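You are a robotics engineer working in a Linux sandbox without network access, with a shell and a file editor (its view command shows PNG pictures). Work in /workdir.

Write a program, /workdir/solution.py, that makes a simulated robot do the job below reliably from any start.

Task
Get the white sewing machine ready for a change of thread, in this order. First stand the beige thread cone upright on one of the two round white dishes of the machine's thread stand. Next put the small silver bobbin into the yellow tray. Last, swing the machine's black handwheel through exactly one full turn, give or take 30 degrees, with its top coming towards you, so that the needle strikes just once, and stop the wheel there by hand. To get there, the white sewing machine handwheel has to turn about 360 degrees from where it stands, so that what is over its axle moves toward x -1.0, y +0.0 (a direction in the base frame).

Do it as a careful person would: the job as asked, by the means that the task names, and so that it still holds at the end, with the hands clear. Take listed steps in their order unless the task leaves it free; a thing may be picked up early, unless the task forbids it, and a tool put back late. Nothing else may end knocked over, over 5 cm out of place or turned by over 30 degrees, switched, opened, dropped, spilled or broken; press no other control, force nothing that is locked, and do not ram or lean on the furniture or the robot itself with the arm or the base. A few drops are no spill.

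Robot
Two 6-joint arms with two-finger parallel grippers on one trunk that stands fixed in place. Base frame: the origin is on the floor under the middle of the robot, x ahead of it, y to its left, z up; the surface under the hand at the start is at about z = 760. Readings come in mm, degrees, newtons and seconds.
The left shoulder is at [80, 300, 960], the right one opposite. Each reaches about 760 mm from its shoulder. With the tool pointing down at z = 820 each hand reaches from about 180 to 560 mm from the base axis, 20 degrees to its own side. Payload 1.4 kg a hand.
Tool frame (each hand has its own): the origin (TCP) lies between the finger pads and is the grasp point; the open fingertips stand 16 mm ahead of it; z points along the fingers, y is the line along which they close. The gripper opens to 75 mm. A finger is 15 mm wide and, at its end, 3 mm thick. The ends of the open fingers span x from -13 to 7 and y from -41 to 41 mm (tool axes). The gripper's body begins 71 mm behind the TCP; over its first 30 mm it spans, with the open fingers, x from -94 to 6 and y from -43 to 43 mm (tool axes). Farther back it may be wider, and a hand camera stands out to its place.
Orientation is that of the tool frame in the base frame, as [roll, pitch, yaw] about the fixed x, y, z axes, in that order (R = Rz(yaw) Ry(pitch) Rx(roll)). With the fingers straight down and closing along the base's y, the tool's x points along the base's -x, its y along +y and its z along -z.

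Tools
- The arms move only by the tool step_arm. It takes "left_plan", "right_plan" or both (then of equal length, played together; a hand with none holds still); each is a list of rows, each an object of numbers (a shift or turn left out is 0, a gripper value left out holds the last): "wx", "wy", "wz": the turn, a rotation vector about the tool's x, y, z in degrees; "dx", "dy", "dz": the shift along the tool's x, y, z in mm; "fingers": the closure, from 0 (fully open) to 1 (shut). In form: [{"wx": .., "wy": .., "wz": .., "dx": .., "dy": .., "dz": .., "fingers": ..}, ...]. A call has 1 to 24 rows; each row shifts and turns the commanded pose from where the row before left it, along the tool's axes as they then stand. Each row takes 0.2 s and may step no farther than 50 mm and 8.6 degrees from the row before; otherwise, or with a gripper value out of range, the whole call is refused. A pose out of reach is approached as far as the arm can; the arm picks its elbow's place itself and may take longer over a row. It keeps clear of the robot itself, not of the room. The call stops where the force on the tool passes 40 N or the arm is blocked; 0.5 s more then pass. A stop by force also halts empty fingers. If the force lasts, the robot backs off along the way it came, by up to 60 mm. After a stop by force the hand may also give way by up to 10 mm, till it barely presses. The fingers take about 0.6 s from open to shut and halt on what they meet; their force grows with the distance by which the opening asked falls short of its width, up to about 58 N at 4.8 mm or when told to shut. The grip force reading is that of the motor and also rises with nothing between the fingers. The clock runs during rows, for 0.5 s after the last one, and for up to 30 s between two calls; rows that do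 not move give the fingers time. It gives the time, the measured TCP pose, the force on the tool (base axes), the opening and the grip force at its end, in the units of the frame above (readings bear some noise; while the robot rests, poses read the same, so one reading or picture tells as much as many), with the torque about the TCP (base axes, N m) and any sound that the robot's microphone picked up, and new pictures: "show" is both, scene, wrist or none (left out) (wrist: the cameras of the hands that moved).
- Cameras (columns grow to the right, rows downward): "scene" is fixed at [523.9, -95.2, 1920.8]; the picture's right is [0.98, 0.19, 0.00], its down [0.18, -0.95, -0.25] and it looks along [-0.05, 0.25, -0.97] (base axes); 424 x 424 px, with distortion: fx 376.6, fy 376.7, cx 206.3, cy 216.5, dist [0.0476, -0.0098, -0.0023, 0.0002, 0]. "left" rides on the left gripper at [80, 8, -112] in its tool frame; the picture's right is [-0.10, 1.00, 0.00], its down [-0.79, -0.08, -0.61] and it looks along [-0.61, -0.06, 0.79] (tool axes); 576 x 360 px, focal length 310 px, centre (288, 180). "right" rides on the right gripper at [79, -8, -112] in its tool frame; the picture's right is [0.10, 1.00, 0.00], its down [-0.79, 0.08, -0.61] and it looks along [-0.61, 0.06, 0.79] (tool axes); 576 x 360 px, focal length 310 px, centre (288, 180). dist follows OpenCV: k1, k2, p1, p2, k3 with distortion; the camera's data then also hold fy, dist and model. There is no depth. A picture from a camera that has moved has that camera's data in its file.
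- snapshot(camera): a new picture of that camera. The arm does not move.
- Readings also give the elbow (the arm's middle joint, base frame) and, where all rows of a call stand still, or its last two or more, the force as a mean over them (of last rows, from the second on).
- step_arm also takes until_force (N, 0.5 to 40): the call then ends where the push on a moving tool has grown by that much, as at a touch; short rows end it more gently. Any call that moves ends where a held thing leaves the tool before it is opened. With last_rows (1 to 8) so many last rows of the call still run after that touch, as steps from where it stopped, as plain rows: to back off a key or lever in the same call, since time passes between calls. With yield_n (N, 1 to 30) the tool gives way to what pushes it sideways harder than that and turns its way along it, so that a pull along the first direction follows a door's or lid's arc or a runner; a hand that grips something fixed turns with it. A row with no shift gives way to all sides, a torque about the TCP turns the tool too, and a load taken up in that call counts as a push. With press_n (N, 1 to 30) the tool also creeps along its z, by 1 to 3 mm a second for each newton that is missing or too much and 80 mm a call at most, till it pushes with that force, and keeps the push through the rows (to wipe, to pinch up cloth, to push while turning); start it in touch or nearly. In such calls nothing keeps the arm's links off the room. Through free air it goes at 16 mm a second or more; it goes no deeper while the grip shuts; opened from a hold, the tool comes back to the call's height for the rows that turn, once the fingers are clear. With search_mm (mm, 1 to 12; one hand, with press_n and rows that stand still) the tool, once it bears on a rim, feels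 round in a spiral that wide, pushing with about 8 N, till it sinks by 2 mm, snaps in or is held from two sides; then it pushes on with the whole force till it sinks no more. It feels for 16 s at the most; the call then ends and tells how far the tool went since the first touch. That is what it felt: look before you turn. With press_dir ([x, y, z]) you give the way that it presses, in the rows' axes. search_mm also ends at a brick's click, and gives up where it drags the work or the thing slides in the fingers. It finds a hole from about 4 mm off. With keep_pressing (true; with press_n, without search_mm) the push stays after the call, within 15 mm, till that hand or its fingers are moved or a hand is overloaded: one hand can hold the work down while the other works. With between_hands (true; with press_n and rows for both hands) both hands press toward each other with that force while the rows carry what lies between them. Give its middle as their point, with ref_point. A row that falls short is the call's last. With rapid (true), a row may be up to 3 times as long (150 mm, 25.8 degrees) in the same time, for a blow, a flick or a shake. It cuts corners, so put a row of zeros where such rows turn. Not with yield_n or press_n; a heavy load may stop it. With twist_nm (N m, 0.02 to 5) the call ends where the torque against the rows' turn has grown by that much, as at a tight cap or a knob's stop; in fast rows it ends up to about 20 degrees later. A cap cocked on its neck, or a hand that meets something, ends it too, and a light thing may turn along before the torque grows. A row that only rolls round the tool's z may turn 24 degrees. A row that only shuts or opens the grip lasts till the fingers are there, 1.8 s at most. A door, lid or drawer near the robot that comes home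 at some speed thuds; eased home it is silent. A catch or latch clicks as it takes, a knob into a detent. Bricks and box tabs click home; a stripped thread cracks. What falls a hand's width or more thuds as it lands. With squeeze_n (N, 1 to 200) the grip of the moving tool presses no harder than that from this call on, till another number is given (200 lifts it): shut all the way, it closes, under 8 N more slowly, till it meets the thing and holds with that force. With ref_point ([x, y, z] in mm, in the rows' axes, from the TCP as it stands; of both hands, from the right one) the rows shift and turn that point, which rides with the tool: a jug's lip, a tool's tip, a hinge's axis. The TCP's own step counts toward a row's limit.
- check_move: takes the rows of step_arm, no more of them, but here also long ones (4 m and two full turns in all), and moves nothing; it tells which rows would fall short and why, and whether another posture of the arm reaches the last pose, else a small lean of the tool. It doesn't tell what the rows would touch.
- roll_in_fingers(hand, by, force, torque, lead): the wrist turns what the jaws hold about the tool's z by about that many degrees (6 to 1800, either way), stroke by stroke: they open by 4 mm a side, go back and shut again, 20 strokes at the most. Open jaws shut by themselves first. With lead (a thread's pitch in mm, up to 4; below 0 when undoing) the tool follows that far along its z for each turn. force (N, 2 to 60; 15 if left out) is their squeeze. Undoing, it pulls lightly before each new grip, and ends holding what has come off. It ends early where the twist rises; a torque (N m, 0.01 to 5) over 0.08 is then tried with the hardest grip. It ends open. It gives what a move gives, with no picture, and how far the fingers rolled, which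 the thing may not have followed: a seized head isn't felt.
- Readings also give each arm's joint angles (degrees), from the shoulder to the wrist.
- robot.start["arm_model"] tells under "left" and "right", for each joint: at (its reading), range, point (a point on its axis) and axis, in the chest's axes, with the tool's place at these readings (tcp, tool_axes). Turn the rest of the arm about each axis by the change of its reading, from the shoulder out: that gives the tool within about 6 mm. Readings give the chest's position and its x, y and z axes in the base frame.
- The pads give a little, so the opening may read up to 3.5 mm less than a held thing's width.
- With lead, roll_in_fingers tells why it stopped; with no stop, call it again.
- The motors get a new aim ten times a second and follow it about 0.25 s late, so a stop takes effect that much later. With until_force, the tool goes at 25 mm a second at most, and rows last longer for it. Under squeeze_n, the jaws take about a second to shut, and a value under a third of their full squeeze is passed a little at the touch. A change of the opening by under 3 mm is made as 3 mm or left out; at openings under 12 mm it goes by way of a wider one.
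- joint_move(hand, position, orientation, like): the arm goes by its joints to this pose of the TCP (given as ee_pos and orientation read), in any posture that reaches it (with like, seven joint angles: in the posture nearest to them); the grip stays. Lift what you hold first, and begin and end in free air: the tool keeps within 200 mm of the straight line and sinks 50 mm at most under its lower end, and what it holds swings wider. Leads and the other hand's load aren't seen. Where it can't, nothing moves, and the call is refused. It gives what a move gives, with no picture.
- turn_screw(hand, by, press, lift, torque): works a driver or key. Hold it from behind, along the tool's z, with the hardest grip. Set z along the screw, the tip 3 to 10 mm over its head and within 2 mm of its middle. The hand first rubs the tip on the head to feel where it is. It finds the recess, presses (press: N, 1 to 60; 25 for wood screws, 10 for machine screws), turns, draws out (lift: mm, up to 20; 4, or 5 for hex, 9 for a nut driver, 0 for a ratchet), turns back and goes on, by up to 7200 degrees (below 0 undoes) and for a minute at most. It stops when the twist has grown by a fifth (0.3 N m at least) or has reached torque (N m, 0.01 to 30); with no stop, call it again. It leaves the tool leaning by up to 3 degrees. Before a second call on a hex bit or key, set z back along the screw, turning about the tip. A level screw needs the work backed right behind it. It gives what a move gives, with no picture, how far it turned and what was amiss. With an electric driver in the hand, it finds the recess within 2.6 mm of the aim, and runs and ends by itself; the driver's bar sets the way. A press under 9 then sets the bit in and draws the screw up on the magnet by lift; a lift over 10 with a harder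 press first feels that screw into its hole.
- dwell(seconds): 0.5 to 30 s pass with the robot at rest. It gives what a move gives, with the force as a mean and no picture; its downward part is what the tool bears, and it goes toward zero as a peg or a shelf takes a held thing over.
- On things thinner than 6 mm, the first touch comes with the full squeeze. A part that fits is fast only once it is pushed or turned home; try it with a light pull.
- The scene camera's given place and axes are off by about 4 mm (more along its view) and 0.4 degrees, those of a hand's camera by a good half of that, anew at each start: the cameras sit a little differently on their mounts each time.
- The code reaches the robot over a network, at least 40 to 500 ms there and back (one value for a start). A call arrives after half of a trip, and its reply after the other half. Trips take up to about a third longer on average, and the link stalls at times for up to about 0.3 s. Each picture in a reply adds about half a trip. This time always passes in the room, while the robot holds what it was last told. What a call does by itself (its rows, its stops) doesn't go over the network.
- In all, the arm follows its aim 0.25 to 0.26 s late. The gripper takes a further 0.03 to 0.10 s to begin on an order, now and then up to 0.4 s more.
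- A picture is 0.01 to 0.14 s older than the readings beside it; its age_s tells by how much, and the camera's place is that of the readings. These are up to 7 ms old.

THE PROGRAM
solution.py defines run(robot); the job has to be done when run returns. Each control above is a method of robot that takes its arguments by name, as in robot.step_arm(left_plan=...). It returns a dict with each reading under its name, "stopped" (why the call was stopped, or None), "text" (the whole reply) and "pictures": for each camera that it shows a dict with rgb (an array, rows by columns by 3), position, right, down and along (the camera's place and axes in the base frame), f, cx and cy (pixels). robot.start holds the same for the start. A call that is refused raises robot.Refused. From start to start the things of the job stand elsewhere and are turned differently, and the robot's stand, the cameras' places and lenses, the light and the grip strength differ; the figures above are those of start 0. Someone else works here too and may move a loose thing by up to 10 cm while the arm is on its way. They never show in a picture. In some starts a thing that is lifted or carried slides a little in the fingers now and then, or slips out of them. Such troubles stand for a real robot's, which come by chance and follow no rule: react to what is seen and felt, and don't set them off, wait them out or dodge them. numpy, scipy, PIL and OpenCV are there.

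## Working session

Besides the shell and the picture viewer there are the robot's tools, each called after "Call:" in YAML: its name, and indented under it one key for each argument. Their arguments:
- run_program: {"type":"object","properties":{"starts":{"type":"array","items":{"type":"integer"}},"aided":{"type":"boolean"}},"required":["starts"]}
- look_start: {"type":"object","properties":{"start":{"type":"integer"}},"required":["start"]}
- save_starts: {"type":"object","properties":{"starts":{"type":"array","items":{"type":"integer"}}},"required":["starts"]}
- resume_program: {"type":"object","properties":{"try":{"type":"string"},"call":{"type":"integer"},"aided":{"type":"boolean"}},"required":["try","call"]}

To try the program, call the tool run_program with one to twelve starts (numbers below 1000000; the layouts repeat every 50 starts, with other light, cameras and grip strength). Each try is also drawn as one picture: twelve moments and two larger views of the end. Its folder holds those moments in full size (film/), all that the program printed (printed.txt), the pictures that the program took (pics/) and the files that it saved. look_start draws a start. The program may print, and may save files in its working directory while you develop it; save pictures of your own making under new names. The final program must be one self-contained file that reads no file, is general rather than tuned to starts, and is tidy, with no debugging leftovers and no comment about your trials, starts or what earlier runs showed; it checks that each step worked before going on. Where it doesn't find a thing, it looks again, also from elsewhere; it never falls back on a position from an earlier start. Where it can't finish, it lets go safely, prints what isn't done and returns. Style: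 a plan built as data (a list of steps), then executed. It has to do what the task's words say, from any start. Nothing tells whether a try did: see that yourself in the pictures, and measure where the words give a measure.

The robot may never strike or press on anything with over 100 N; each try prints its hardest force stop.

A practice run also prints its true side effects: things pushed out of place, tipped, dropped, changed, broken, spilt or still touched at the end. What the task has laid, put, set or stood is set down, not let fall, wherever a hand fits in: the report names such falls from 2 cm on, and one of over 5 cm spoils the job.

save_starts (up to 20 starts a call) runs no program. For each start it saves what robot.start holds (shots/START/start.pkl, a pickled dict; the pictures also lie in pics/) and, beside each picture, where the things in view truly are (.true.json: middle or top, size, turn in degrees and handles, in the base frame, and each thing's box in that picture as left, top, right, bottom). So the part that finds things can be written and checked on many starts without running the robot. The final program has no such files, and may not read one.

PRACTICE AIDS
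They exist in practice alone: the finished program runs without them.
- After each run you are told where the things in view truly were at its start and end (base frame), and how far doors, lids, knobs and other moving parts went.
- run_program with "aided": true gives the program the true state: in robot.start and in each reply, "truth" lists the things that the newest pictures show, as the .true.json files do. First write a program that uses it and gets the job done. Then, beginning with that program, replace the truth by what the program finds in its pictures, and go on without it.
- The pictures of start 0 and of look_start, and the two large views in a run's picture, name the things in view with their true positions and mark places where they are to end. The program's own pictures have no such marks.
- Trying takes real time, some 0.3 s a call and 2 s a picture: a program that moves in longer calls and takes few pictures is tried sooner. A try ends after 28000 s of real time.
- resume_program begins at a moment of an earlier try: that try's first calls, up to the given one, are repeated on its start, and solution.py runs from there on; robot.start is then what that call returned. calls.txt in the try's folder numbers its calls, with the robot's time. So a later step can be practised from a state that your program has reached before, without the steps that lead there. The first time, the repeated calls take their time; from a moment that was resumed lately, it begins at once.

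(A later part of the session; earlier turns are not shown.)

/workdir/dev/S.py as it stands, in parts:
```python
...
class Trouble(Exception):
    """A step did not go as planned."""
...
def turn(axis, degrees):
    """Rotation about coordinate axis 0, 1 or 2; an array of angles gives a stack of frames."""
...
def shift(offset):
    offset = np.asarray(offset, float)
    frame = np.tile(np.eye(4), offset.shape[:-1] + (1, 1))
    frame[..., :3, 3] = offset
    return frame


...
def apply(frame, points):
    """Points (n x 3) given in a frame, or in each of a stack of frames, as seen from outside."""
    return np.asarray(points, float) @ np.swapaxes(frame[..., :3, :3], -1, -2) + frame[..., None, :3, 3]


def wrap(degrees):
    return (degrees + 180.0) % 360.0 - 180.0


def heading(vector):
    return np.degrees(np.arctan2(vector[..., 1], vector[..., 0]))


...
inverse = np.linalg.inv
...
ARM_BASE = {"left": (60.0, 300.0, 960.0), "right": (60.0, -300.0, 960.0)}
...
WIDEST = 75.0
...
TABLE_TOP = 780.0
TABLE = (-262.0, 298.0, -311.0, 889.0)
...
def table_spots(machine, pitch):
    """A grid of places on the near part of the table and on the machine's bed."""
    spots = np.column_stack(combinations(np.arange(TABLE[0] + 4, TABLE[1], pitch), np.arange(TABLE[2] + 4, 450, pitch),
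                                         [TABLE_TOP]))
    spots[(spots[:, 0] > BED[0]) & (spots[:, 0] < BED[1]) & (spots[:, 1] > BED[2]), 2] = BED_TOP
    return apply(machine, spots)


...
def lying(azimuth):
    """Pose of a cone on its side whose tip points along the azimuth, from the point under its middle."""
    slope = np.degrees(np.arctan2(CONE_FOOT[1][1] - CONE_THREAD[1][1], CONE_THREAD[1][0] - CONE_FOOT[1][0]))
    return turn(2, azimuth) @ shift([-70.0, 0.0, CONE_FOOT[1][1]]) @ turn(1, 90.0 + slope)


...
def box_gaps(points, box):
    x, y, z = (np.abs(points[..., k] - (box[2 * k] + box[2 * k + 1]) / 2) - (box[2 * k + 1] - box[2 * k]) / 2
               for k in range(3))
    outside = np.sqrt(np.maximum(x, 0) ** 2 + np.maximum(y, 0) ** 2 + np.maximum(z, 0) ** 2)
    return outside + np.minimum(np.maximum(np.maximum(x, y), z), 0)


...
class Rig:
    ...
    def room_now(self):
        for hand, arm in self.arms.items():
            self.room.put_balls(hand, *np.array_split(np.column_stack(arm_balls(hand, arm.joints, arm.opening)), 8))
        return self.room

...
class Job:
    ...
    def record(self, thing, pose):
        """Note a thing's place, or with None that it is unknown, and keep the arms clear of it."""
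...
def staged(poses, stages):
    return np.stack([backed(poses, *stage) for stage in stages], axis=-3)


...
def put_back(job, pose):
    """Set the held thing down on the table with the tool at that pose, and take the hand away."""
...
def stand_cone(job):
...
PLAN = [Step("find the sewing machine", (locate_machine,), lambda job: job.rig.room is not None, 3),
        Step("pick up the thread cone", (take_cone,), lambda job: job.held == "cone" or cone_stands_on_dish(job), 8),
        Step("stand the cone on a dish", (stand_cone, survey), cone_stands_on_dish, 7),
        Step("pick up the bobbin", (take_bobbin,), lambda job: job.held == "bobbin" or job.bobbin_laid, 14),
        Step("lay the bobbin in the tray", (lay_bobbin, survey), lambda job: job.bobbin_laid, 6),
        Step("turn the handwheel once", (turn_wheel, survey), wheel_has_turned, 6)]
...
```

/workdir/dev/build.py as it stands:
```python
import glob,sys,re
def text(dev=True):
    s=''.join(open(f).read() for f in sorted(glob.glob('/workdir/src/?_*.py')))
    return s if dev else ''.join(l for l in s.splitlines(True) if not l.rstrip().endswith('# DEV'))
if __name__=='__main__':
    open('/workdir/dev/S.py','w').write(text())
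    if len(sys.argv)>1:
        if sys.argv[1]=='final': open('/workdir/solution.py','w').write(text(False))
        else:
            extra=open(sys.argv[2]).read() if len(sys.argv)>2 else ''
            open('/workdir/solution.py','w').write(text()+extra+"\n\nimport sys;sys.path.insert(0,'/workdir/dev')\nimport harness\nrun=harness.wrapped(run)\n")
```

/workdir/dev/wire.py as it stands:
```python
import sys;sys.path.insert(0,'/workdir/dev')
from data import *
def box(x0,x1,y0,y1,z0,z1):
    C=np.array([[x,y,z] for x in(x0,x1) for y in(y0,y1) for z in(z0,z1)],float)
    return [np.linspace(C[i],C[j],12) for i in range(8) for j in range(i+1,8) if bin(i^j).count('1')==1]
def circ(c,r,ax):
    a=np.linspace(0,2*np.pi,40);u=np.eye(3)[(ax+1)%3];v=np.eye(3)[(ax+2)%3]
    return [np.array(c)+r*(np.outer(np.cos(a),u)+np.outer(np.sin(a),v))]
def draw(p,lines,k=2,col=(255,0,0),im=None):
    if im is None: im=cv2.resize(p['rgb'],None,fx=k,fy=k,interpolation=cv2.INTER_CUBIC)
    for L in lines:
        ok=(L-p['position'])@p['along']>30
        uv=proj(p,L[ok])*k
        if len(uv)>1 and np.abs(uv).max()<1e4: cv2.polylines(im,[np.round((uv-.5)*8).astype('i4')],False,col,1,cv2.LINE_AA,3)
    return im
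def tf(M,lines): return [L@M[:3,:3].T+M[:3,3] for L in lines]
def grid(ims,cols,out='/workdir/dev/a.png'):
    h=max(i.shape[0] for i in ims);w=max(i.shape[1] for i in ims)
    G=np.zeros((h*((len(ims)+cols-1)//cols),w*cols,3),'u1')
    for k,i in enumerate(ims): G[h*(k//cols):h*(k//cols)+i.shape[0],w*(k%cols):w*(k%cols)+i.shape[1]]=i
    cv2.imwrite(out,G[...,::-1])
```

Call:
run_program:
  starts: [2,6,7,9]
  aided: true

```text
start 2: the program ran to its end; ended at 165 s after 101 calls; force stops 0; side effects: none; picture: runs/030_start2/film.png
truly, at the start (base frame, mm): thread cone middle [430.0, -60.0, 853.0], turned -173.0 degrees; white sewing machine thread stand top [715.0, -70.0, 966.0], turned -90.0 degrees; bobbin middle [335.0, -99.0, 785.0], turned 130.0 degrees; finished tray top [290.0, 73.0, 783.0], turned 104.0 degrees; white sewing machine handwheel middle [485.0, 101.0, 1005.0], turned to -0.0 degrees (shut 0.0, open 360.0); thread cone middle [330.0, -320.0, 845.0], turned 177.0 degrees; oil can middle [450.0, -450.0, 853.0], turned 130.0 degrees; seam tape roll middle [500.0, -330.0, 766.0], turned 90.0 degrees; white sewing machine bobbin cover middle [485.0, 403.0, 799.0], slid to 0.0 (shut 0.0, open 70.0); white sewing machine reverse lever middle [407.0, 198.0, 855.0], turned to 0.0 degrees (shut 0.0, open 30.0); white sewing machine stitch dial middle [415.0, 185.0, 930.0], turned to 90.0 degrees (shut 0.0, open 180.0); white sewing machine foot lifter middle [446.0, 565.0, 912.0], turned to -0.0 degrees (shut 0.0, open 60.0); thread cone middle [650.0, -350.0, 833.0], turned 27.0 degrees; thread cone middle [630.0, -470.0, 833.0], turned -179.0 degrees; cross screwdriver middle [670.0, -265.0, 772.0], turned -180.0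 degrees; notepad middle [370.0, -590.0, 764.0], turned 100.0 degrees
truly, at the end (base frame, mm): thread cone middle [705.0, -158.0, 1039.0], turned 165.0 degrees; white sewing machine thread stand top [715.0, -70.0, 966.0], turned -90.0 degrees; bobbin middle [335.0, -99.0, 785.0], turned 130.0 degrees; finished tray top [290.0, 73.0, 783.0], turned 104.0 degrees; white sewing machine handwheel middle [485.0, 101.0, 1005.0], turned to -0.0 degrees (shut 0.0, open 360.0); thread cone middle [330.0, -320.0, 845.0], turned 177.0 degrees; oil can middle [450.0, -450.0, 853.0], turned 130.0 degrees; white sewing machine foot lifter middle [446.0, 565.0, 912.0], turned to -0.0 degrees (shut 0.0, open 60.0); seam tape roll middle [500.0, -330.0, 766.0], turned 90.0 degrees; notepad middle [370.0, -590.0, 764.0], turned 100.0 degrees; white sewing machine stitch dial middle [415.0, 185.0, 930.0], turned to 90.0 degrees (shut 0.0, open 180.0); white sewing machine bobbin cover middle [485.0, 403.0, 799.0], slid to 0.0 (shut 0.0, open 70.0); white sewing machine reverse lever middle [407.0, 198.0, 855.0], turned to 0.0 degrees (shut 0.0, open 30.0); thread cone middle [650.0, -350.0, 833.0], turned 27.0 degrees; thread cone middle [630.0, -470.0, 833.0], turned -179.0 degrees
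truly, parts that move: white sewing machine handwheel turns from 0 (shut) to 360 (open) degrees: -0 at the start, -0 to -0 on the way, -0 at the end; white sewing machine bobbin cover slides from 0 (shut) to 70 (open) mm: 0 at the start, 0 to 0 on the way, 0 at the end; white sewing machine reverse lever turns from 0 (shut) to 30 (open) degrees: 0 at the start, 0 to 0 on the way, 0 at the end; white sewing machine stitch dial turns from 0 (shut) to 180 (open) degrees: 90 at the start, 90 to 90 on the way, 90 at the end; white sewing machine foot lifter turns from 0 (shut) to 60 (open) degrees: -0 at the start, -0 to -0 on the way, -0 at the end; white sewing machine table power switch turns from 0 (shut) to 90 (open) degrees: 0 at the start, 0 to 0 on the way, 0 at the end; white sewing machine presser foot slides from 0 (shut) to 18 (open) mm: -0 at the start, -0 to -0 on the way, -0 at the end
FAULT tip axis 125
stand the cone on a dish: FAULT cone
pick up the thread cone: stopped in row 9 (right hand): the held thing left the tool; the commanded pose is now the measured one
Done.

start 6: the program ran to its end; ended at 133 s after 85 calls; force stops 0; side effects: cone tipped; cone was dropped, not set down; thread cone was let fall 9 cm into its place; picture: runs/030_start6/film.png
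truly, at the start (base frame, mm): thread cone middle [498.0, -106.0, 853.0], turned -73.0 degrees; white sewing machine thread stand top [765.0, -220.0, 966.0], turned -90.0 degrees; bobbin middle [353.0, -250.0, 785.0], turned 6.0 degrees; finished tray top [335.0, 92.0, 783.0], turned -80.0 degrees; white sewing machine handwheel middle [535.0, -49.0, 1005.0], turned to -0.0 degrees (shut 0.0, open 360.0); thread cone middle [380.0, -470.0, 845.0], turned 177.0 degrees; white sewing machine foot lifter middle [496.0, 415.0, 912.0], turned to -0.0 degrees (shut 0.0, open 60.0); parts tray middle [335.0, 92.0, 789.0], turned -80.0 degrees; white sewing machine bobbin cover middle [535.0, 253.0, 799.0], slid to 0.0 (shut 0.0, open 70.0); seam tape roll middle [550.0, -480.0, 766.0], turned 90.0 degrees; white sewing machine table power switch middle [275.0, -130.0, 685.0], turned to 0.0 degrees (shut 0.0, open 90.0); white sewing machine reverse lever middle [457.0, 48.0, 855.0], turned to 0.0 degrees (shut 0.0, open 30.0); oil can middle [500.0, -600.0, 853.0], turned 130.0 degrees; white sewing machine stitch dial middle [465.0, 35.0, 930.0], turned to 90.0 degrees (shut 0.0, open 180.0); thread cone middle [700.0, -500.0, 833.0], turned 27.0 degrees; cross screwdriver middle [720.0, -415.0, 772.0], turned -180.0 degrees
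truly, at the end (base frame, mm): thread cone middle [577.0, -112.0, 817.0], turned 0.0 degrees; white sewing machine thread stand top [765.0, -220.0, 966.0], turned -90.0 degrees; bobbin middle [353.0, -250.0, 785.0], turned 6.0 degrees; finished tray top [335.0, 92.0, 783.0], turned -80.0 degrees; white sewing machine handwheel middle [535.0, -49.0, 1005.0], turned to -0.0 degrees (shut 0.0, open 360.0); thread cone middle [380.0, -470.0, 845.0], turned 177.0 degrees; white sewing machine foot lifter middle [496.0, 415.0, 912.0], turned to -0.0 degrees (shut 0.0, open 60.0); parts tray middle [335.0, 92.0, 789.0], turned -80.0 degrees; white sewing machine bobbin cover middle [535.0, 253.0, 799.0], slid to 0.0 (shut 0.0, open 70.0); white sewing machine stitch dial middle [465.0, 35.0, 930.0], turned to 90.0 degrees (shut 0.0, open 180.0); oil can middle [500.0, -600.0, 853.0], turned 130.0 degrees; white sewing machine reverse lever middle [457.0, 48.0, 855.0], turned to 0.0 degrees (shut 0.0, open 30.0); seam tape roll middle [550.0, -480.0, 766.0], turned 90.0 degrees; white sewing machine table power switch middle [275.0, -130.0, 685.0], turned to 0.0 degrees (shut 0.0, open 90.0)
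truly, parts that move: white sewing machine handwheel turns from 0 (shut) to 360 (open) degrees: -0 at the start, -0 to -0 on the way, -0 at the end; white sewing machine foot lifter turns from 0 (shut) to 60 (open) degrees: -0 at the start, -0 to -0 on the way, -0 at the end; white sewing machine bobbin cover slides from 0 (shut) to 70 (open) mm: 0 at the start, 0 to 0 on the way, 0 at the end; white sewing machine table power switch turns from 0 (shut) to 90 (open) degrees: 0 at the start, 0 to 0 on the way, 0 at the end; white sewing machine reverse lever turns from 0 (shut) to 30 (open) degrees: 0 at the start, 0 to 0 on the way, 0 at the end; white sewing machine stitch dial turns from 0 (shut) to 180 (open) degrees: 90 at the start, 90 to 90 on the way, 90 at the end; white sewing machine presser foot slides from 0 (shut) to 18 (open) mm: -0 at the start, -0 to -0 on the way, -0 at the end
FAULT tip axis 187
stand the cone on a dish: FAULT cone
pick up the thread cone: neither arm reaches the cone
pick up the thread cone: neither arm reaches the cone
pick up the thread cone: neither arm reaches the cone
pick up the thread cone: neither arm reaches the cone
pick up the thread cone: neither arm reaches the cone
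pick up the thread cone: the cone is not where it seemed to be
pick up the thread cone: the cone is not where it seemed to be
Not done: pick up the thread cone; stand the cone on a dish

start 7: the program ran to its end; ended at 145 s after 71 calls; force stops 0; side effects: none; picture: runs/030_start7/film.png
truly, at the start (base frame, mm): thread cone middle [559.0, -127.0, 853.0], turned 92.0 degrees; white sewing machine thread stand top [715.0, -70.0, 966.0], turned -90.0 degrees; bobbin middle [321.0, -71.0, 785.0], turned -71.0 degrees; finished tray top [277.0, 146.0, 783.0], turned -89.0 degrees; white sewing machine handwheel middle [485.0, 101.0, 1005.0], turned to -0.0 degrees (shut 0.0, open 360.0); thread cone middle [330.0, -320.0, 845.0], turned 177.0 degrees; oil can middle [450.0, -450.0, 853.0], turned 130.0 degrees; seam tape roll middle [500.0, -330.0, 766.0], turned 90.0 degrees; white sewing machine bobbin cover middle [485.0, 403.0, 799.0], slid to 0.0 (shut 0.0, open 70.0); white sewing machine reverse lever middle [407.0, 198.0, 855.0], turned to 0.0 degrees (shut 0.0, open 30.0); white sewing machine stitch dial middle [415.0, 185.0, 930.0], turned to 90.0 degrees (shut 0.0, open 180.0); white sewing machine foot lifter middle [446.0, 565.0, 912.0], turned to -0.0 degrees (shut 0.0, open 60.0); parts tray middle [277.0, 146.0, 789.0], turned -89.0 degrees; thread cone middle [650.0, -350.0, 833.0], turned 27.0 degrees; thread cone middle [630.0, -470.0, 833.0], turned -179.0 degrees; cross screwdriver middle [670.0, -265.0, 772.0], turned -180.0 degrees
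truly, at the end (base frame, mm): thread cone middle [714.0, -149.0, 1039.0], turned 104.0 degrees; white sewing machine thread stand top [715.0, -70.0, 966.0], turned -90.0 degrees; bobbin middle [321.0, -71.0, 785.0], turned -71.0 degrees; finished tray top [277.0, 146.0, 783.0], turned -89.0 degrees; white sewing machine handwheel middle [485.0, 101.0, 1005.0], turned to -0.0 degrees (shut 0.0, open 360.0); thread cone middle [330.0, -320.0, 845.0], turned 177.0 degrees; white sewing machine foot lifter middle [446.0, 565.0, 912.0], turned to -0.0 degrees (shut 0.0, open 60.0); oil can middle [450.0, -450.0, 853.0], turned 130.0 degrees; white sewing machine stitch dial middle [415.0, 185.0, 930.0], turned to 90.0 degrees (shut 0.0, open 180.0); white sewing machine reverse lever middle [407.0, 198.0, 855.0], turned to 0.0 degrees (shut 0.0, open 30.0); white sewing machine bobbin cover middle [485.0, 403.0, 799.0], slid to 0.0 (shut 0.0, open 70.0); seam tape roll middle [500.0, -330.0, 766.0], turned 90.0 degrees; parts tray middle [277.0, 146.0, 789.0], turned -89.0 degrees; notepad middle [370.0, -590.0, 764.0], turned 100.0 degrees; thread cone middle [650.0, -350.0, 833.0], turned 27.0 degrees; thread cone middle [630.0, -470.0, 833.0], turned -179.0 degrees
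truly, parts that move: white sewing machine handwheel turns from 0 (shut) to 360 (open) degrees: -0 at the start, -0 to -0 on the way, -0 at the end; white sewing machine bobbin cover slides from 0 (shut) to 70 (open) mm: 0 at the start, 0 to 0 on the way, 0 at the end; white sewing machine reverse lever turns from 0 (shut) to 30 (open) degrees: 0 at the start, 0 to 0 on the way, 0 at the end; white sewing machine stitch dial turns from 0 (shut) to 180 (open) degrees: 90 at the start, 90 to 90 on the way, 90 at the end; white sewing machine foot lifter turns from 0 (shut) to 60 (open) degrees: -0 at the start, -0 to -0 on the way, -0 at the end; white sewing machine table power switch turns from 0 (shut) to 90 (open) degrees: 0 at the start, 0 to 0 on the way, 0 at the end
FAULT tip axis 339
stand the cone on a dish: FAULT cone
Done.

start 9: the program ran to its end; ended at 225 s after 120 calls; force stops 0; side effects: cone tipped; cone was dropped, not set down; thread cone was let fall 9 cm into its place; picture: runs/030_start9/film.png
truly, at the start (base frame, mm): thread cone middle [595.0, 8.0, 853.0], turned 39.0 degrees; white sewing machine thread stand top [765.0, -120.0, 966.0], turned -90.0 degrees; bobbin middle [333.0, -103.0, 785.0], turned 13.0 degrees; finished tray top [331.0, 97.0, 783.0], turned -69.0 degrees; white sewing machine handwheel middle [535.0, 51.0, 1005.0], turned to -0.0 degrees (shut 0.0, open 360.0); seam tape roll middle [550.0, -380.0, 766.0], turned 90.0 degrees; thread cone middle [380.0, -370.0, 845.0], turned 177.0 degrees; oil can middle [500.0, -500.0, 853.0], turned 130.0 degrees; white sewing machine reverse lever middle [457.0, 148.0, 855.0], turned to 0.0 degrees (shut 0.0, open 30.0); parts tray middle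 [331.0, 97.0, 789.0], turned -69.0 degrees; thread cone middle [700.0, -400.0, 833.0], turned 27.0 degrees; white sewing machine stitch dial middle [465.0, 135.0, 930.0], turned to 90.0 degrees (shut 0.0, open 180.0); white sewing machine bobbin cover middle [535.0, 353.0, 799.0], slid to 0.0 (shut 0.0, open 70.0); cross screwdriver middle [720.0, -315.0, 772.0], turned -180.0 degrees; white sewing machine foot lifter middle [496.0, 515.0, 912.0], turned to -0.0 degrees (shut 0.0, open 60.0); thread cone middle [680.0, -520.0, 833.0], turned -179.0 degrees
truly, at the end (base frame, mm): thread cone middle [760.0, -67.0, 807.0], turned 77.0 degrees; white sewing machine thread stand top [765.0, -120.0, 966.0], turned -90.0 degrees; bobbin middle [333.0, -103.0, 785.0], turned 13.0 degrees; finished tray top [331.0, 97.0, 783.0], turned -69.0 degrees; white sewing machine handwheel middle [535.0, 51.0, 1005.0], turned to -0.0 degrees (shut 0.0, open 360.0); thread cone middle [380.0, -370.0, 845.0], turned 177.0 degrees; white sewing machine foot lifter middle [496.0, 515.0, 912.0], turned to -0.0 degrees (shut 0.0, open 60.0); oil can middle [500.0, -500.0, 853.0], turned 130.0 degrees; white sewing machine stitch dial middle [465.0, 135.0, 930.0], turned to 90.0 degrees (shut 0.0, open 180.0); seam tape roll middle [550.0, -380.0, 766.0], turned 90.0 degrees; white sewing machine bobbin cover middle [535.0, 353.0, 799.0], slid to 0.0 (shut 0.0, open 70.0); white sewing machine reverse lever middle [457.0, 148.0, 855.0], turned to 0.0 degrees (shut 0.0, open 30.0); parts tray middle [331.0, 97.0, 789.0], turned -69.0 degrees; notepad middle [420.0, -640.0, 764.0], turned 100.0 degrees
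truly, parts that move: white sewing machine handwheel turns from 0 (shut) to 360 (open) degrees: -0 at the start, -0 to -0 on the way, -0 at the end; white sewing machine reverse lever turns from 0 (shut) to 30 (open) degrees: 0 at the start, 0 to 0 on the way, 0 at the end; white sewing machine stitch dial turns from 0 (shut) to 180 (open) degrees: 90 at the start, 90 to 90 on the way, 90 at the end; white sewing machine bobbin cover slides from 0 (shut) to 70 (open) mm: 0 at the start, 0 to 0 on the way, 0 at the end; white sewing machine foot lifter turns from 0 (shut) to 60 (open) degrees: -0 at the start, -0 to -0 on the way, -0 at the end; white sewing machine table power switch turns from 0 (shut) to 90 (open) degrees: 0 at the start, 0 to 0 on the way, 0 at the end
FAULT tip axis 238
stand the cone on a dish: FAULT cone
pick up the thread cone: the cone is not where it seemed to be
pick up the thread cone: the cone is not where it seemed to be
pick up the thread cone: the cone is not where it seemed to be
pick up the thread cone: the cone is not where it seemed to be
pick up the thread cone: the cone is not where it seemed to be
pick up the thread cone: the cone is not where it seemed to be
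pick up the thread cone: the cone is not where it seemed to be
Not done: pick up the thread cone; stand the cone on a dish
```

```bash
cd /workdir/dev; python logs.py 30 cone TROUBLE placing down | cut -c1-170 | grep -v "cone gripped" | awk '/FAULT/{f=1} /^==/{f=0;print} f'
```

```text
== 030_start2
29 58s TROUBLE name=stand the cone on a dish what=FAULT cone
35 -1s cone grip best=-6.5 which=right up=-0.12
35 -1s cone regrip best=1.00 which=right grip=[0.00 65.0 0.00]
42 -1s cone seen leaning=6.0 cone=[379.3 -80.2 817.0] seen=[382.5 -74.8 817.6] lean=[48.3 29.8]
44 -1s cone seen leaning=4.0 cone=[382.5 -74.8 817.6] seen=[380.8 -76.2 819.2] lean=[48.6 29.5]
46 -1s cone seen leaning=2.0 cone=[380.8 -76.2 819.2] seen=[377.0 -78.4 820.0] lean=[48.6 29.5]
55 95s TROUBLE name=pick up the thread cone what=stopped in row 9 (right hand): the held thing left the tool; the commanded pose is now the measured one
61 -1s cone grip best=-6.5 which=right up=-0.12
61 -1s cone regrip best=1.00 which=right grip=[0.00 65.0 0.00]
67 -1s cone seen leaning=6.0 cone=[385.0 -79.7 817.0] seen=[388.1 -75.4 818.2] lean=[47.3 31.4]
70 -1s cone seen leaning=4.0 cone=[388.1 -75.4 818.2] seen=[386.3 -76.4 819.3] lean=[47.5 31.2]
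72 -1s cone seen leaning=2.0 cone=[386.3 -76.4 819.3] seen=[382.9 -78.3 819.4] lean=[47.6 31.2]
82 -1s cone held cone=[378.4 -82.8 881.4] seen=[378.5 -83.1 881.4] opening=47.7 foot=[0.09 -0.29 -0.10] turn=[-1.94 0.09 0.97]
82 -1s placing place=[707.3 -156.4 1052.3] ease=0.05 tilt=[-0.00 -0.00] drift=[0.00 0.00 2.5]
86 -1s cone held cone=[697.3 -158.5 1008.9] seen=[696.6 -157.4 1009.4] opening=47.3 foot=[-0.63 1.23 -0.34] turn=[5.5 -0.16 -1.37]
94 150s down miss=[-1.62 1.44 -4.2] opening=47.3
98 -1s cone left cone=[705.4 -154.5 964.6] seen=[705.4 -154.0 967.4] lean=[0.34 -1.92]
== 030_start6
31 58s TROUBLE name=stand the cone on a dish what=FAULT cone
37 -1s cone grip best=-6.6 which=right up=-0.12
37 -1s cone regrip best=-5.5 which=left grip=[0.00 120.0 0.00]
37 -1s TROUBLE name=pick up the thread cone what=neither arm reaches the cone
41 -1s cone grip best=-6.6 which=right up=-0.12
41 -1s cone regrip best=-1.16 which=right grip=[96.7 0.00 151.8]
41 -1s TROUBLE name=pick up the thread cone what=neither arm reaches the cone
45 -1s cone grip best=-6.6 which=right up=-0.12
45 -1s cone regrip best=-1.16 which=right grip=[96.7 0.00 151.8]
45 -1s TROUBLE name=pick up the thread cone what=neither arm reaches the cone
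49 -1s cone grip best=-6.6 which=right up=-0.12
49 -1s cone regrip best=-1.16 which=right grip=[96.7 0.00 151.8]
49 -1s TROUBLE name=pick up the thread cone what=neither arm reaches the cone
53 -1s cone grip best=-6.6 which=right up=-0.12
53 -1s cone regrip best=-1.16 which=right grip=[96.7 0.00 151.8]
53 -1s TROUBLE name=pick up the thread cone what=neither arm reaches the cone
57 -1s cone grip best=-0.02 which=right up=-0.12
57 -1s cone regrip best=0.89 which=right grip=[155.9 0.00 90.0]
64 -1s cone seen leaning=6.0 cone=[577.2 -42.8 817.0] seen=None lean=False
64 -1s TROUBLE name=pick up the thread cone what=the cone is not where it seemed to be
71 -1s cone grip best=-0.01 which=right up=-0.12
71 -1s cone regrip best=0.90 which=right grip=[155.9 0.00 90.0]
78 -1s cone seen leaning=6.0 cone=[577.2 -43.0 817.0] seen=None lean=False
78 -1s TROUBLE name=pick up the thread cone what=the cone is not where it seemed to be
== 030_start7
30 68s TROUBLE name=stand the cone on a dish what=FAULT cone
35 -1s cone grip best=1.22 which=right up=1.00
40 -1s cone seen leaning=2.0 cone=[581.4 -51.5 780.0] seen=[588.4 -46.0 800.9] lean=[-0.91 -0.69]
43 -1s cone seen leaning=4.0 cone=[588.4 -46.0 800.9] seen=[588.2 -45.9 800.7] lean=[-3.1 -1.28]
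45 -1s cone seen leaning=2.0 cone=[588.2 -45.9 800.7] seen=[587.7 -48.3 799.1] lean=[-3.1 -1.03]
54 -1s cone held cone=[580.3 -50.9 829.7] seen=[580.5 -51.0 829.0] opening=43.4 foot=[0.59 -0.18 0.27] turn=[1.21 -0.31 0.25]
54 -1s placing place=[706.0 -151.3 1092.6] ease=0.70 tilt=[-3.3 0.11] drift=[1.49 1.81 19.0]
59 -1s cone held cone=[703.4 -150.7 1025.6] seen=[701.7 -150.9 1026.8] opening=43.4 foot=[-0.83 0.13 -1.88] turn=[-1.54 1.40 -0.38]
65 131s down miss=[5.7 1.57 0.06] opening=43.4
69 -1s cone left cone=[717.6 -147.0 986.4] seen=[711.6 -144.4 988.9] lean=[-2.5 0.16]
== 030_start9
30 61s TROUBLE name=stand the cone on a dish what=FAULT cone
36 -1s cone grip best=0.83 which=right up=1.00
42 -1s cone seen leaning=2.0 cone=[716.9 -55.5 780.0] seen=None lean=False
42 -1s TROUBLE name=pick up the thread cone what=the cone is not where it seemed to be
47 -1s cone grip best=0.84 which=right up=1.00
53 -1s cone seen leaning=2.0 cone=[717.0 -55.2 780.0] seen=None lean=False
53 -1s TROUBLE name=pick up the thread cone what=the cone is not where it seemed to be
58 -1s cone grip best=0.83 which=right up=1.00
66 -1s cone seen leaning=2.0 cone=[716.9 -55.6 780.0] seen=None lean=False
66 -1s TROUBLE name=pick up the thread cone what=the cone is not where it seemed to be
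71 -1s cone grip best=0.84 which=right up=1.00
79 -1s cone seen leaning=2.0 cone=[716.9 -55.4 780.0] seen=None lean=False
79 -1s TROUBLE name=pick up the thread cone what=the cone is not where it seemed to be
84 -1s cone grip best=0.84 which=right up=1.00
92 -1s cone seen leaning=2.0 cone=[717.1 -54.9 780.0] seen=None lean=False
92 -1s TROUBLE name=pick up the thread cone what=the cone is not where it seemed to be
97 -1s cone grip best=0.82 which=right up=1.00
104 -1s cone seen leaning=2.0 cone=[717.3 -55.6 780.0] seen=None lean=False
104 -1s TROUBLE name=pick up the thread cone what=the cone is not where it seemed to be
109 -1s cone grip best=0.85 which=right up=1.00
115 -1s cone seen leaning=2.0 cone=[717.0 -54.6 780.0] seen=None lean=False
115 -1s TROUBLE name=pick up the thread cone what=the cone is not where it seemed to be
```

```bash
cd /workdir; python - <<'E'
import cv2,numpy as np
ims=[cv2.imread(f'runs/030_start{s}/film.png') for s in (6,9)]
cv2.imwrite('dev/a.png',np.vstack([im[600:] for im in ims]))
E
```

```text
(no output)
```

View /workdir/dev/a.png

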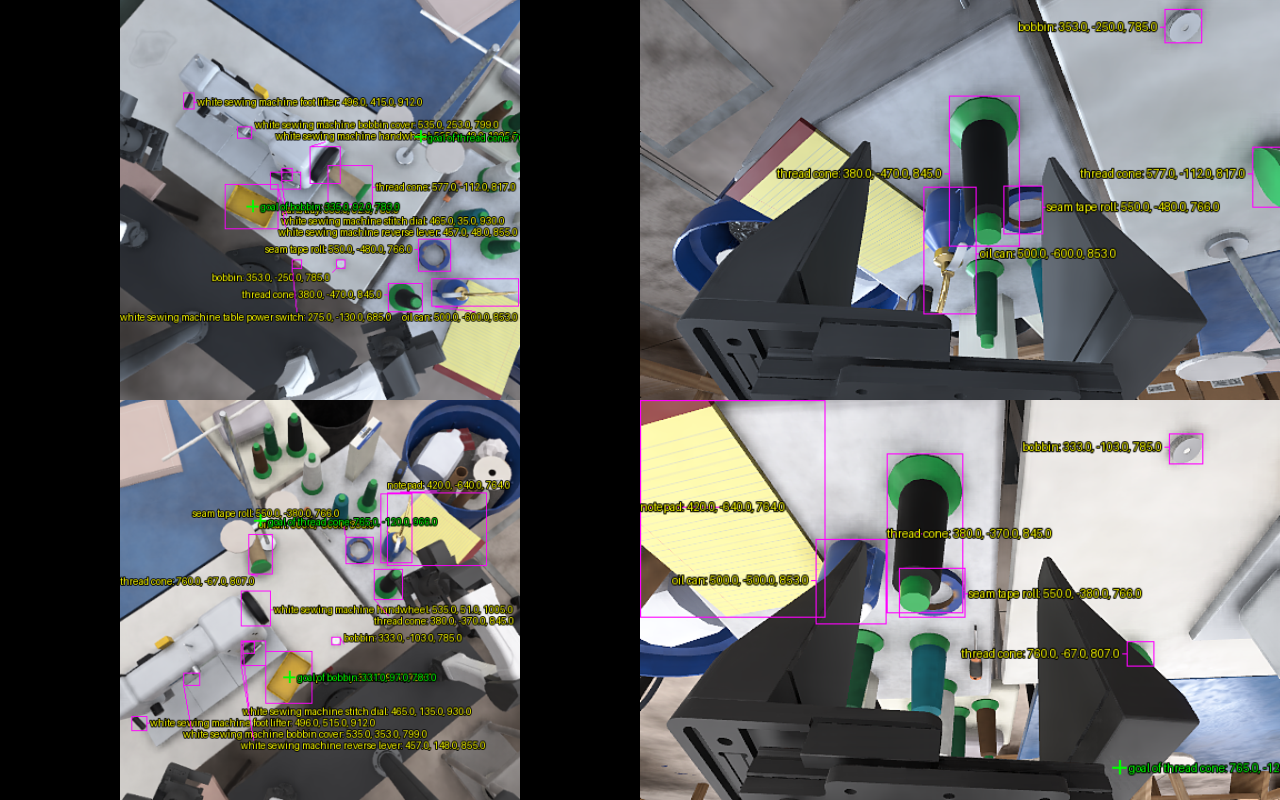

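```bash
cd /workdir; cat > dev/x_lay.py <<'E'


_done=set()
def _rng(job): return np.random.default_rng(int(abs(job.rig.robot.start['left_ee_pos'][0]*1000+job.rig.robot.start['right_ee_pos'][1]*77)))
def _tip(job):
    if 'cone' in _done: return stand_cone(job)
    _done.add('cone');arm=job.arm;rig=job.rig;g=_rng(job)
    spots=table_spots(rig.machine,30.0);inner=apply(inverse(rig.machine),spots)
    spots=spots[(inner[:,2]==TABLE_TOP)&(box_gaps(inner,(*TABLE,0,2000))<-100)]
    az=np.arange(-180.,180,15);cones=(shift(spots)[:,None]@lying(az)).reshape(-1,4,4)
    poses=cones@inverse(job.hold@turn(2,heading(inverse(job.hold)[:3,2])))
    ease=rig.room_now().ease(arm.hand,staged(poses,((0,0),(0,50))),WIDEST,arm.load,touching=('table',))
    azs=np.tile(az,len(spots));ok=np.flatnonzero(ease>0.2);far=np.abs(wrap(azs[ok]-heading(cones[ok,:3,3]-ARM_BASE[arm.hand])))
    k=ok[np.argmax(far+g.uniform(0,60,len(ok)))];print('FAULT lay',len(ok),azs[k],cones[k,:3,3])
    put_back(job,poses[k]);job.record('cone',None)
    raise Trouble('FAULT cone')
PLAN[2]=PLAN[2]._replace(actions=(_tip,survey))
del PLAN[3:]
E
python dev/build.py dev dev/x_lay.py
```

```text
(no output)
```

Call:
run_program:
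  starts: [1,10,37]
  aided: true

```text
start 1: the program ran to its end; ended at 259 s after 127 calls; force stops 0; side effects: none; picture: runs/031_start1/film.png
truly, at the start (base frame, mm): thread cone middle [484.0, -125.0, 853.0], turned 68.0 degrees; white sewing machine thread stand top [715.0, -70.0, 966.0], turned -90.0 degrees; bobbin middle [336.0, 5.0, 785.0], turned 83.0 degrees; finished tray top [277.0, 237.0, 783.0], turned -113.0 degrees; white sewing machine handwheel middle [485.0, 101.0, 1005.0], turned to -0.0 degrees (shut 0.0, open 360.0); thread cone middle [330.0, -320.0, 845.0], turned 177.0 degrees; oil can middle [450.0, -450.0, 853.0], turned 130.0 degrees; seam tape roll middle [500.0, -330.0, 766.0], turned 90.0 degrees; parts tray middle [277.0, 237.0, 789.0], turned -113.0 degrees; white sewing machine bobbin cover middle [485.0, 403.0, 799.0], slid to 0.0 (shut 0.0, open 70.0); white sewing machine reverse lever middle [407.0, 198.0, 855.0], turned to 0.0 degrees (shut 0.0, open 30.0); white sewing machine stitch dial middle [415.0, 185.0, 930.0], turned to 90.0 degrees (shut 0.0, open 180.0); white sewing machine foot lifter middle [446.0, 565.0, 912.0], turned to -0.0 degrees (shut 0.0, open 60.0); thread cone middle [650.0, -350.0, 833.0], turned 27.0 degrees; thread cone middle [630.0, -470.0, 833.0], turned -179.0 degrees; cross screwdriver middle [670.0, -265.0, 772.0], turned -180.0 degrees
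truly, at the end (base frame, mm): thread cone middle [702.0, 19.0, 1039.0], turned 131.0 degrees; white sewing machine thread stand top [715.0, -70.0, 966.0], turned -90.0 degrees; bobbin middle [336.0, 5.0, 785.0], turned 83.0 degrees; finished tray top [277.0, 237.0, 783.0], turned -113.0 degrees; white sewing machine handwheel middle [485.0, 101.0, 1005.0], turned to -0.0 degrees (shut 0.0, open 360.0); thread cone middle [330.0, -320.0, 845.0], turned 177.0 degrees; oil can middle [450.0, -450.0, 853.0], turned 130.0 degrees; white sewing machine foot lifter middle [446.0, 565.0, 912.0], turned to -0.0 degrees (shut 0.0, open 60.0); seam tape roll middle [500.0, -330.0, 766.0], turned 90.0 degrees; parts tray middle [277.0, 237.0, 789.0], turned -113.0 degrees; notepad middle [370.0, -590.0, 764.0], turned 100.0 degrees; white sewing machine stitch dial middle [415.0, 185.0, 930.0], turned to 90.0 degrees (shut 0.0, open 180.0); white sewing machine bobbin cover middle [485.0, 403.0, 799.0], slid to 0.0 (shut 0.0, open 70.0); white sewing machine reverse lever middle [407.0, 198.0, 855.0], turned to 0.0 degrees (shut 0.0, open 30.0); thread cone middle [650.0, -350.0, 833.0], turned 27.0 degrees; thread cone middle [630.0, -470.0, 833.0], turned -179.0 degrees
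truly, parts that move: white sewing machine handwheel turns from 0 (shut) to 360 (open) degrees: -0 at the start, -0 to -0 on the way, -0 at the end; white sewing machine bobbin cover slides from 0 (shut) to 70 (open) mm: 0 at the start, 0 to 0 on the way, 0 at the end; white sewing machine reverse lever turns from 0 (shut) to 30 (open) degrees: 0 at the start, 0 to 0 on the way, 0 at the end; white sewing machine stitch dial turns from 0 (shut) to 180 (open) degrees: 90 at the start, 90 to 90 on the way, 90 at the end; white sewing machine foot lifter turns from 0 (shut) to 60 (open) degrees: -0 at the start, -0 to -0 on the way, -0 at the end; white sewing machine table power switch turns from 0 (shut) to 90 (open) degrees: 0 at the start, 0 to 0 on the way, 0 at the end
FAULT lay 71 165.0 [471.  -78.2 817. ]
stand the cone on a dish: FAULT cone
Done.

start 10: the program ran to its end; ended at 148 s after 83 calls; force stops 0; side effects: none; picture: runs/031_start10/film.png
truly, at the start (base frame, mm): thread cone middle [615.0, -115.0, 853.0], turned 38.0 degrees; white sewing machine thread stand top [765.0, -120.0, 966.0], turned -90.0 degrees; bobbin middle [411.0, -34.0, 785.0], turned -111.0 degrees; finished tray top [330.0, 55.0, 783.0], turned -88.0 degrees; white sewing machine handwheel middle [535.0, 51.0, 1005.0], turned to -0.0 degrees (shut 0.0, open 360.0); thread cone middle [380.0, -370.0, 845.0], turned 177.0 degrees; seam tape roll middle [550.0, -380.0, 766.0], turned 90.0 degrees; oil can middle [500.0, -500.0, 853.0], turned 130.0 degrees; white sewing machine reverse lever middle [457.0, 148.0, 855.0], turned to 0.0 degrees (shut 0.0, open 30.0); white sewing machine stitch dial middle [465.0, 135.0, 930.0], turned to 90.0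 degrees (shut 0.0, open 180.0); thread cone middle [700.0, -400.0, 833.0], turned 27.0 degrees; white sewing machine bobbin cover middle [535.0, 353.0, 799.0], slid to 0.0 (shut 0.0, open 70.0); cross screwdriver middle [720.0, -315.0, 772.0], turned -180.0 degrees; parts tray middle [330.0, 55.0, 789.0], turned -88.0 degrees; white sewing machine foot lifter middle [496.0, 515.0, 912.0], turned to -0.0 degrees (shut 0.0, open 60.0); white sewing machine presser foot middle [543.0, 460.0, 831.0], slid to -0.0 (shut 0.0, open 18.0)
truly, at the end (base frame, mm): thread cone middle [777.0, -194.0, 1039.0], turned 50.0 degrees; white sewing machine thread stand top [765.0, -120.0, 966.0], turned -90.0 degrees; bobbin middle [411.0, -34.0, 785.0], turned -111.0 degrees; finished tray top [330.0, 55.0, 783.0], turned -88.0 degrees; white sewing machine handwheel middle [535.0, 51.0, 1005.0], turned to -0.0 degrees (shut 0.0, open 360.0); thread cone middle [380.0, -370.0, 845.0], turned 177.0 degrees; white sewing machine foot lifter middle [496.0, 515.0, 912.0], turned to -0.0 degrees (shut 0.0, open 60.0); oil can middle [500.0, -500.0, 853.0], turned 130.0 degrees; white sewing machine presser foot middle [543.0, 460.0, 831.0], slid to -0.0 (shut 0.0, open 18.0); white sewing machine stitch dial middle [465.0, 135.0, 930.0], turned to 90.0 degrees (shut 0.0, open 180.0); white sewing machine bobbin cover middle [535.0, 353.0, 799.0], slid to 0.0 (shut 0.0, open 70.0); white sewing machine reverse lever middle [457.0, 148.0, 855.0], turned to 0.0 degrees (shut 0.0, open 30.0); seam tape roll middle [550.0, -380.0, 766.0], turned 90.0 degrees; notepad middle [420.0, -640.0, 764.0], turned 100.0 degrees; parts tray middle [330.0, 55.0, 789.0], turned -88.0 degrees
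truly, parts that move: white sewing machine handwheel turns from 0 (shut) to 360 (open) degrees: -0 at the start, -0 to -0 on the way, -0 at the end; white sewing machine reverse lever turns from 0 (shut) to 30 (open) degrees: 0 at the start, 0 to 0 on the way, 0 at the end; white sewing machine stitch dial turns from 0 (shut) to 180 (open) degrees: 90 at the start, 90 to 90 on the way, 90 at the end; white sewing machine bobbin cover slides from 0 (shut) to 70 (open) mm: 0 at the start, 0 to 0 on the way, 0 at the end; white sewing machine foot lifter turns from 0 (shut) to 60 (open) degrees: -0 at the start, -0 to -0 on the way, -0 at the end; white sewing machine presser foot slides from 0 (shut) to 18 (open) mm: -0 at the start, -0 to -0 on the way, -0 at the end; white sewing machine table power switch turns from 0 (shut) to 90 (open) degrees: 0 at the start, 0 to 0 on the way, 0 at the end
FAULT lay 49 150.0 [ 501.3 -177.   817. ]
stand the cone on a dish: FAULT cone
Done.

start 37: the program ran to its end; ended at 286 s after 177 calls; force stops 0; side effects: none; picture: runs/031_start37/film.png
truly, at the start (base frame, mm): thread cone middle [640.0, -125.0, 853.0], turned -158.0 degrees; white sewing machine thread stand top [765.0, -120.0, 966.0], turned -90.0 degrees; bobbin middle [296.0, -66.0, 785.0], turned -162.0 degrees; finished tray top [325.0, 107.0, 783.0], turned 105.0 degrees; white sewing machine handwheel middle [535.0, 51.0, 1005.0], turned to -0.0 degrees (shut 0.0, open 360.0); seam tape roll middle [550.0, -380.0, 766.0], turned 90.0 degrees; thread cone middle [380.0, -370.0, 845.0], turned 177.0 degrees; oil can middle [500.0, -500.0, 853.0], turned 130.0 degrees; white sewing machine reverse lever middle [457.0, 148.0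, 855.0], turned to 0.0 degrees (shut 0.0, open 30.0); parts tray middle [325.0, 107.0, 789.0], turned 105.0 degrees; white sewing machine stitch dial middle [465.0, 135.0, 930.0], turned to 90.0 degrees (shut 0.0, open 180.0); thread cone middle [700.0, -400.0, 833.0], turned 27.0 degrees; white sewing machine bobbin cover middle [535.0, 353.0, 799.0], slid to 0.0 (shut 0.0, open 70.0); cross screwdriver middle [720.0, -315.0, 772.0], turned -180.0 degrees; white sewing machine foot lifter middle [496.0, 515.0, 912.0], turned to -0.0 degrees (shut 0.0, open 60.0); thread cone middle [680.0, -520.0, 833.0], turned -179.0 degrees
truly, at the end (base frame, mm): thread cone middle [768.0, -193.0, 1039.0], turned 141.0 degrees; white sewing machine thread stand top [765.0, -120.0, 966.0], turned -90.0 degrees; bobbin middle [296.0, -66.0, 785.0], turned -162.0 degrees; finished tray top [325.0, 107.0, 783.0], turned 105.0 degrees; white sewing machine handwheel middle [535.0, 51.0, 1005.0], turned to -0.0 degrees (shut 0.0, open 360.0); thread cone middle [380.0, -370.0, 845.0], turned 177.0 degrees; white sewing machine foot lifter middle [496.0, 515.0, 912.0], turned to -0.0 degrees (shut 0.0, open 60.0); oil can middle [500.0, -500.0, 853.0], turned 130.0 degrees; white sewing machine stitch dial middle [465.0, 135.0, 930.0], turned to 90.0 degrees (shut 0.0, open 180.0); white sewing machine bobbin cover middle [535.0, 353.0, 799.0], slid to 0.0 (shut 0.0, open 70.0); seam tape roll middle [550.0, -380.0, 766.0], turned 90.0 degrees; white sewing machine reverse lever middle [457.0, 148.0, 855.0], turned to 0.0 degrees (shut 0.0, open 30.0); parts tray middle [325.0, 107.0, 789.0], turned 105.0 degrees; notepad middle [420.0, -640.0, 764.0], turned 100.0 degrees
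truly, parts that move: white sewing machine handwheel turns from 0 (shut) to 360 (open) degrees: -0 at the start, -0 to -0 on the way, -0 at the end; white sewing machine reverse lever turns from 0 (shut) to 30 (open) degrees: 0 at the start, 0 to 0 on the way, 0 at the end; white sewing machine stitch dial turns from 0 (shut) to 180 (open) degrees: 90 at the start, 90 to 90 on the way, 90 at the end; white sewing machine bobbin cover slides from 0 (shut) to 70 (open) mm: 0 at the start, 0 to 0 on the way, 0 at the end; white sewing machine foot lifter turns from 0 (shut) to 60 (open) degrees: -0 at the start, -0 to -0 on the way, -0 at the end; white sewing machine table power switch turns from 0 (shut) to 90 (open) degrees: 0 at the start, 0 to 0 on the way, 0 at the end
FAULT lay 118 150.0 [ 572.  -138.2  817. ]
stand the cone on a dish: FAULT cone
pick up the thread cone: stopped in row 9 (right hand): the held thing left the tool; the commanded pose is now the measured one
pick up the thread cone: stopped in row 9 (right hand): the held thing left the tool; the commanded pose is now the measured one
stand the cone on a dish: stopped in row 8 (left hand): the held thing left the tool; the commanded pose is now the measured one
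Done.
```

```bash
cd /workdir/dev; python logs.py 31 cone TROUBLE placing down | cut -c1-170 | grep -v "cone gripped\|cone seen" | awk '/FAULT/{f=1} /^==/{f=0;print} f'
```

```text
== 031_start1
39 80s TROUBLE name=stand the cone on a dish what=FAULT cone
44 -1s cone grip best=-0.42 which=right up=-0.12
44 -1s cone regrip best=0.97 which=left grip=[137.9 0.00 115.7]
67 -1s cone held cone=[476.3 -37.3 870.0] seen=[476.8 -38.2 870.2] opening=47.6 foot=[-0.66 -0.79 -0.22] turn=[1.68 0.17 -0.18]
67 -1s placing place=[713.1 11.5 1053.4] ease=-2.9 tilt=[0.00 -0.00] drift=[0.00 0.00 2.4]
67 -1s cone shift score=0.85 to=[399.1 -76.0 817.0]
76 148s down miss=[-0.53 -1.88 6.4] opening=46.5
82 -1s cone grip best=0.38 which=left up=-0.12
105 -1s cone held cone=[392.4 -64.1 876.1] seen=[390.8 -64.8 875.4] opening=47.2 foot=[-1.78 -0.04 0.47] turn=[0.05 0.38 0.22]
105 -1s placing place=[710.7 18.7 1051.6] ease=0.42 tilt=[-0.00 -0.00] drift=[4.8 11.1 1.44]
111 -1s cone held cone=[701.6 19.5 1009.4] seen=[703.6 18.8 1012.2] opening=47.2 foot=[-2.8 -1.11 1.89] turn=[2.0 0.31 -0.10]
120 239s down miss=[0.97 0.77 -11.9] opening=47.2
124 -1s cone left cone=[712.3 18.4 958.4] seen=[707.6 18.4 955.4] lean=[3.9 -0.00]
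== 031_start10
39 71s TROUBLE name=stand the cone on a dish what=FAULT cone
44 -1s cone grip best=0.38 which=right up=-0.12
66 -1s cone held cone=[502.5 -171.4 878.1] seen=[501.6 -171.0 877.9] opening=47.4 foot=[-0.95 0.08 -0.13] turn=[-0.01 0.39 0.05]
66 -1s placing place=[760.4 -202.1 1049.9] ease=0.37 tilt=[-5.2 -3.0] drift=[19.2 12.9 1.16]
71 -1s cone held cone=[763.3 -200.8 1008.7] seen=[763.7 -200.6 1009.8] opening=47.4 foot=[-1.18 0.01 0.29] turn=[0.32 0.59 0.07]
77 134s down miss=[4.1 0.14 7.3] opening=47.4
81 -1s cone left cone=[777.0 -198.5 976.2] seen=[777.2 -200.0 969.5] lean=[-0.05 1.03]
== 031_start37
47 74s TROUBLE name=stand the cone on a dish what=FAULT cone
52 -1s cone grip best=0.43 which=right up=-0.12
72 115s TROUBLE name=pick up the thread cone what=stopped in row 9 (right hand): the held thing left the tool; the commanded pose is now the measured one
79 -1s cone grip best=0.01 which=right up=-0.12
99 159s TROUBLE name=pick up the thread cone what=stopped in row 9 (right hand): the held thing left the tool; the commanded pose is now the measured one
106 -1s cone grip best=-0.09 which=right up=-0.12
106 -1s cone regrip best=0.99 which=left grip=[147.4 0.00 103.2]
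128 -1s cone held cone=[550.8 -112.7 875.0] seen=[551.2 -113.5 875.4] opening=48.8 foot=[-0.83 -0.39 0.04] turn=[-3.8 0.16 1.81]
128 -1s placing place=[743.5 -29.2 1047.6] ease=-3.5 tilt=[-8.8 1.56] drift=[0.00 0.00 0.30]
128 -1s cone shift score=0.16 to=[435.0 -188.4 817.0]
129 205s TROUBLE name=stand the cone on a dish what=stopped in row 8 (left hand): the held thing left the tool; the commanded pose is now the measured one
136 -1s cone grip best=1.20 which=right up=-0.12
158 -1s cone held cone=[444.1 -189.6 870.7] seen=[442.5 -187.3 832.6] opening=40.7 foot=[-7.4 1.24 37.5] turn=[1.26 -4.5 0.88]
158 -1s placing place=[745.4 -202.1 1043.1] ease=0.70 tilt=[0.00 -0.00] drift=[12.5 4.0 -5.9]
163 -1s cone held cone=[766.0 -197.6 1000.5] seen=[765.7 -197.5 1002.2] opening=40.7 foot=[-1.72 0.07 -0.43] turn=[-0.14 0.51 0.14]
171 273s down miss=[3.3 3.5 -0.68] opening=40.3
175 -1s cone left cone=[780.4 -193.4 963.2] seen=[774.9 -196.7 960.3] lean=[6.0 2.6]
```

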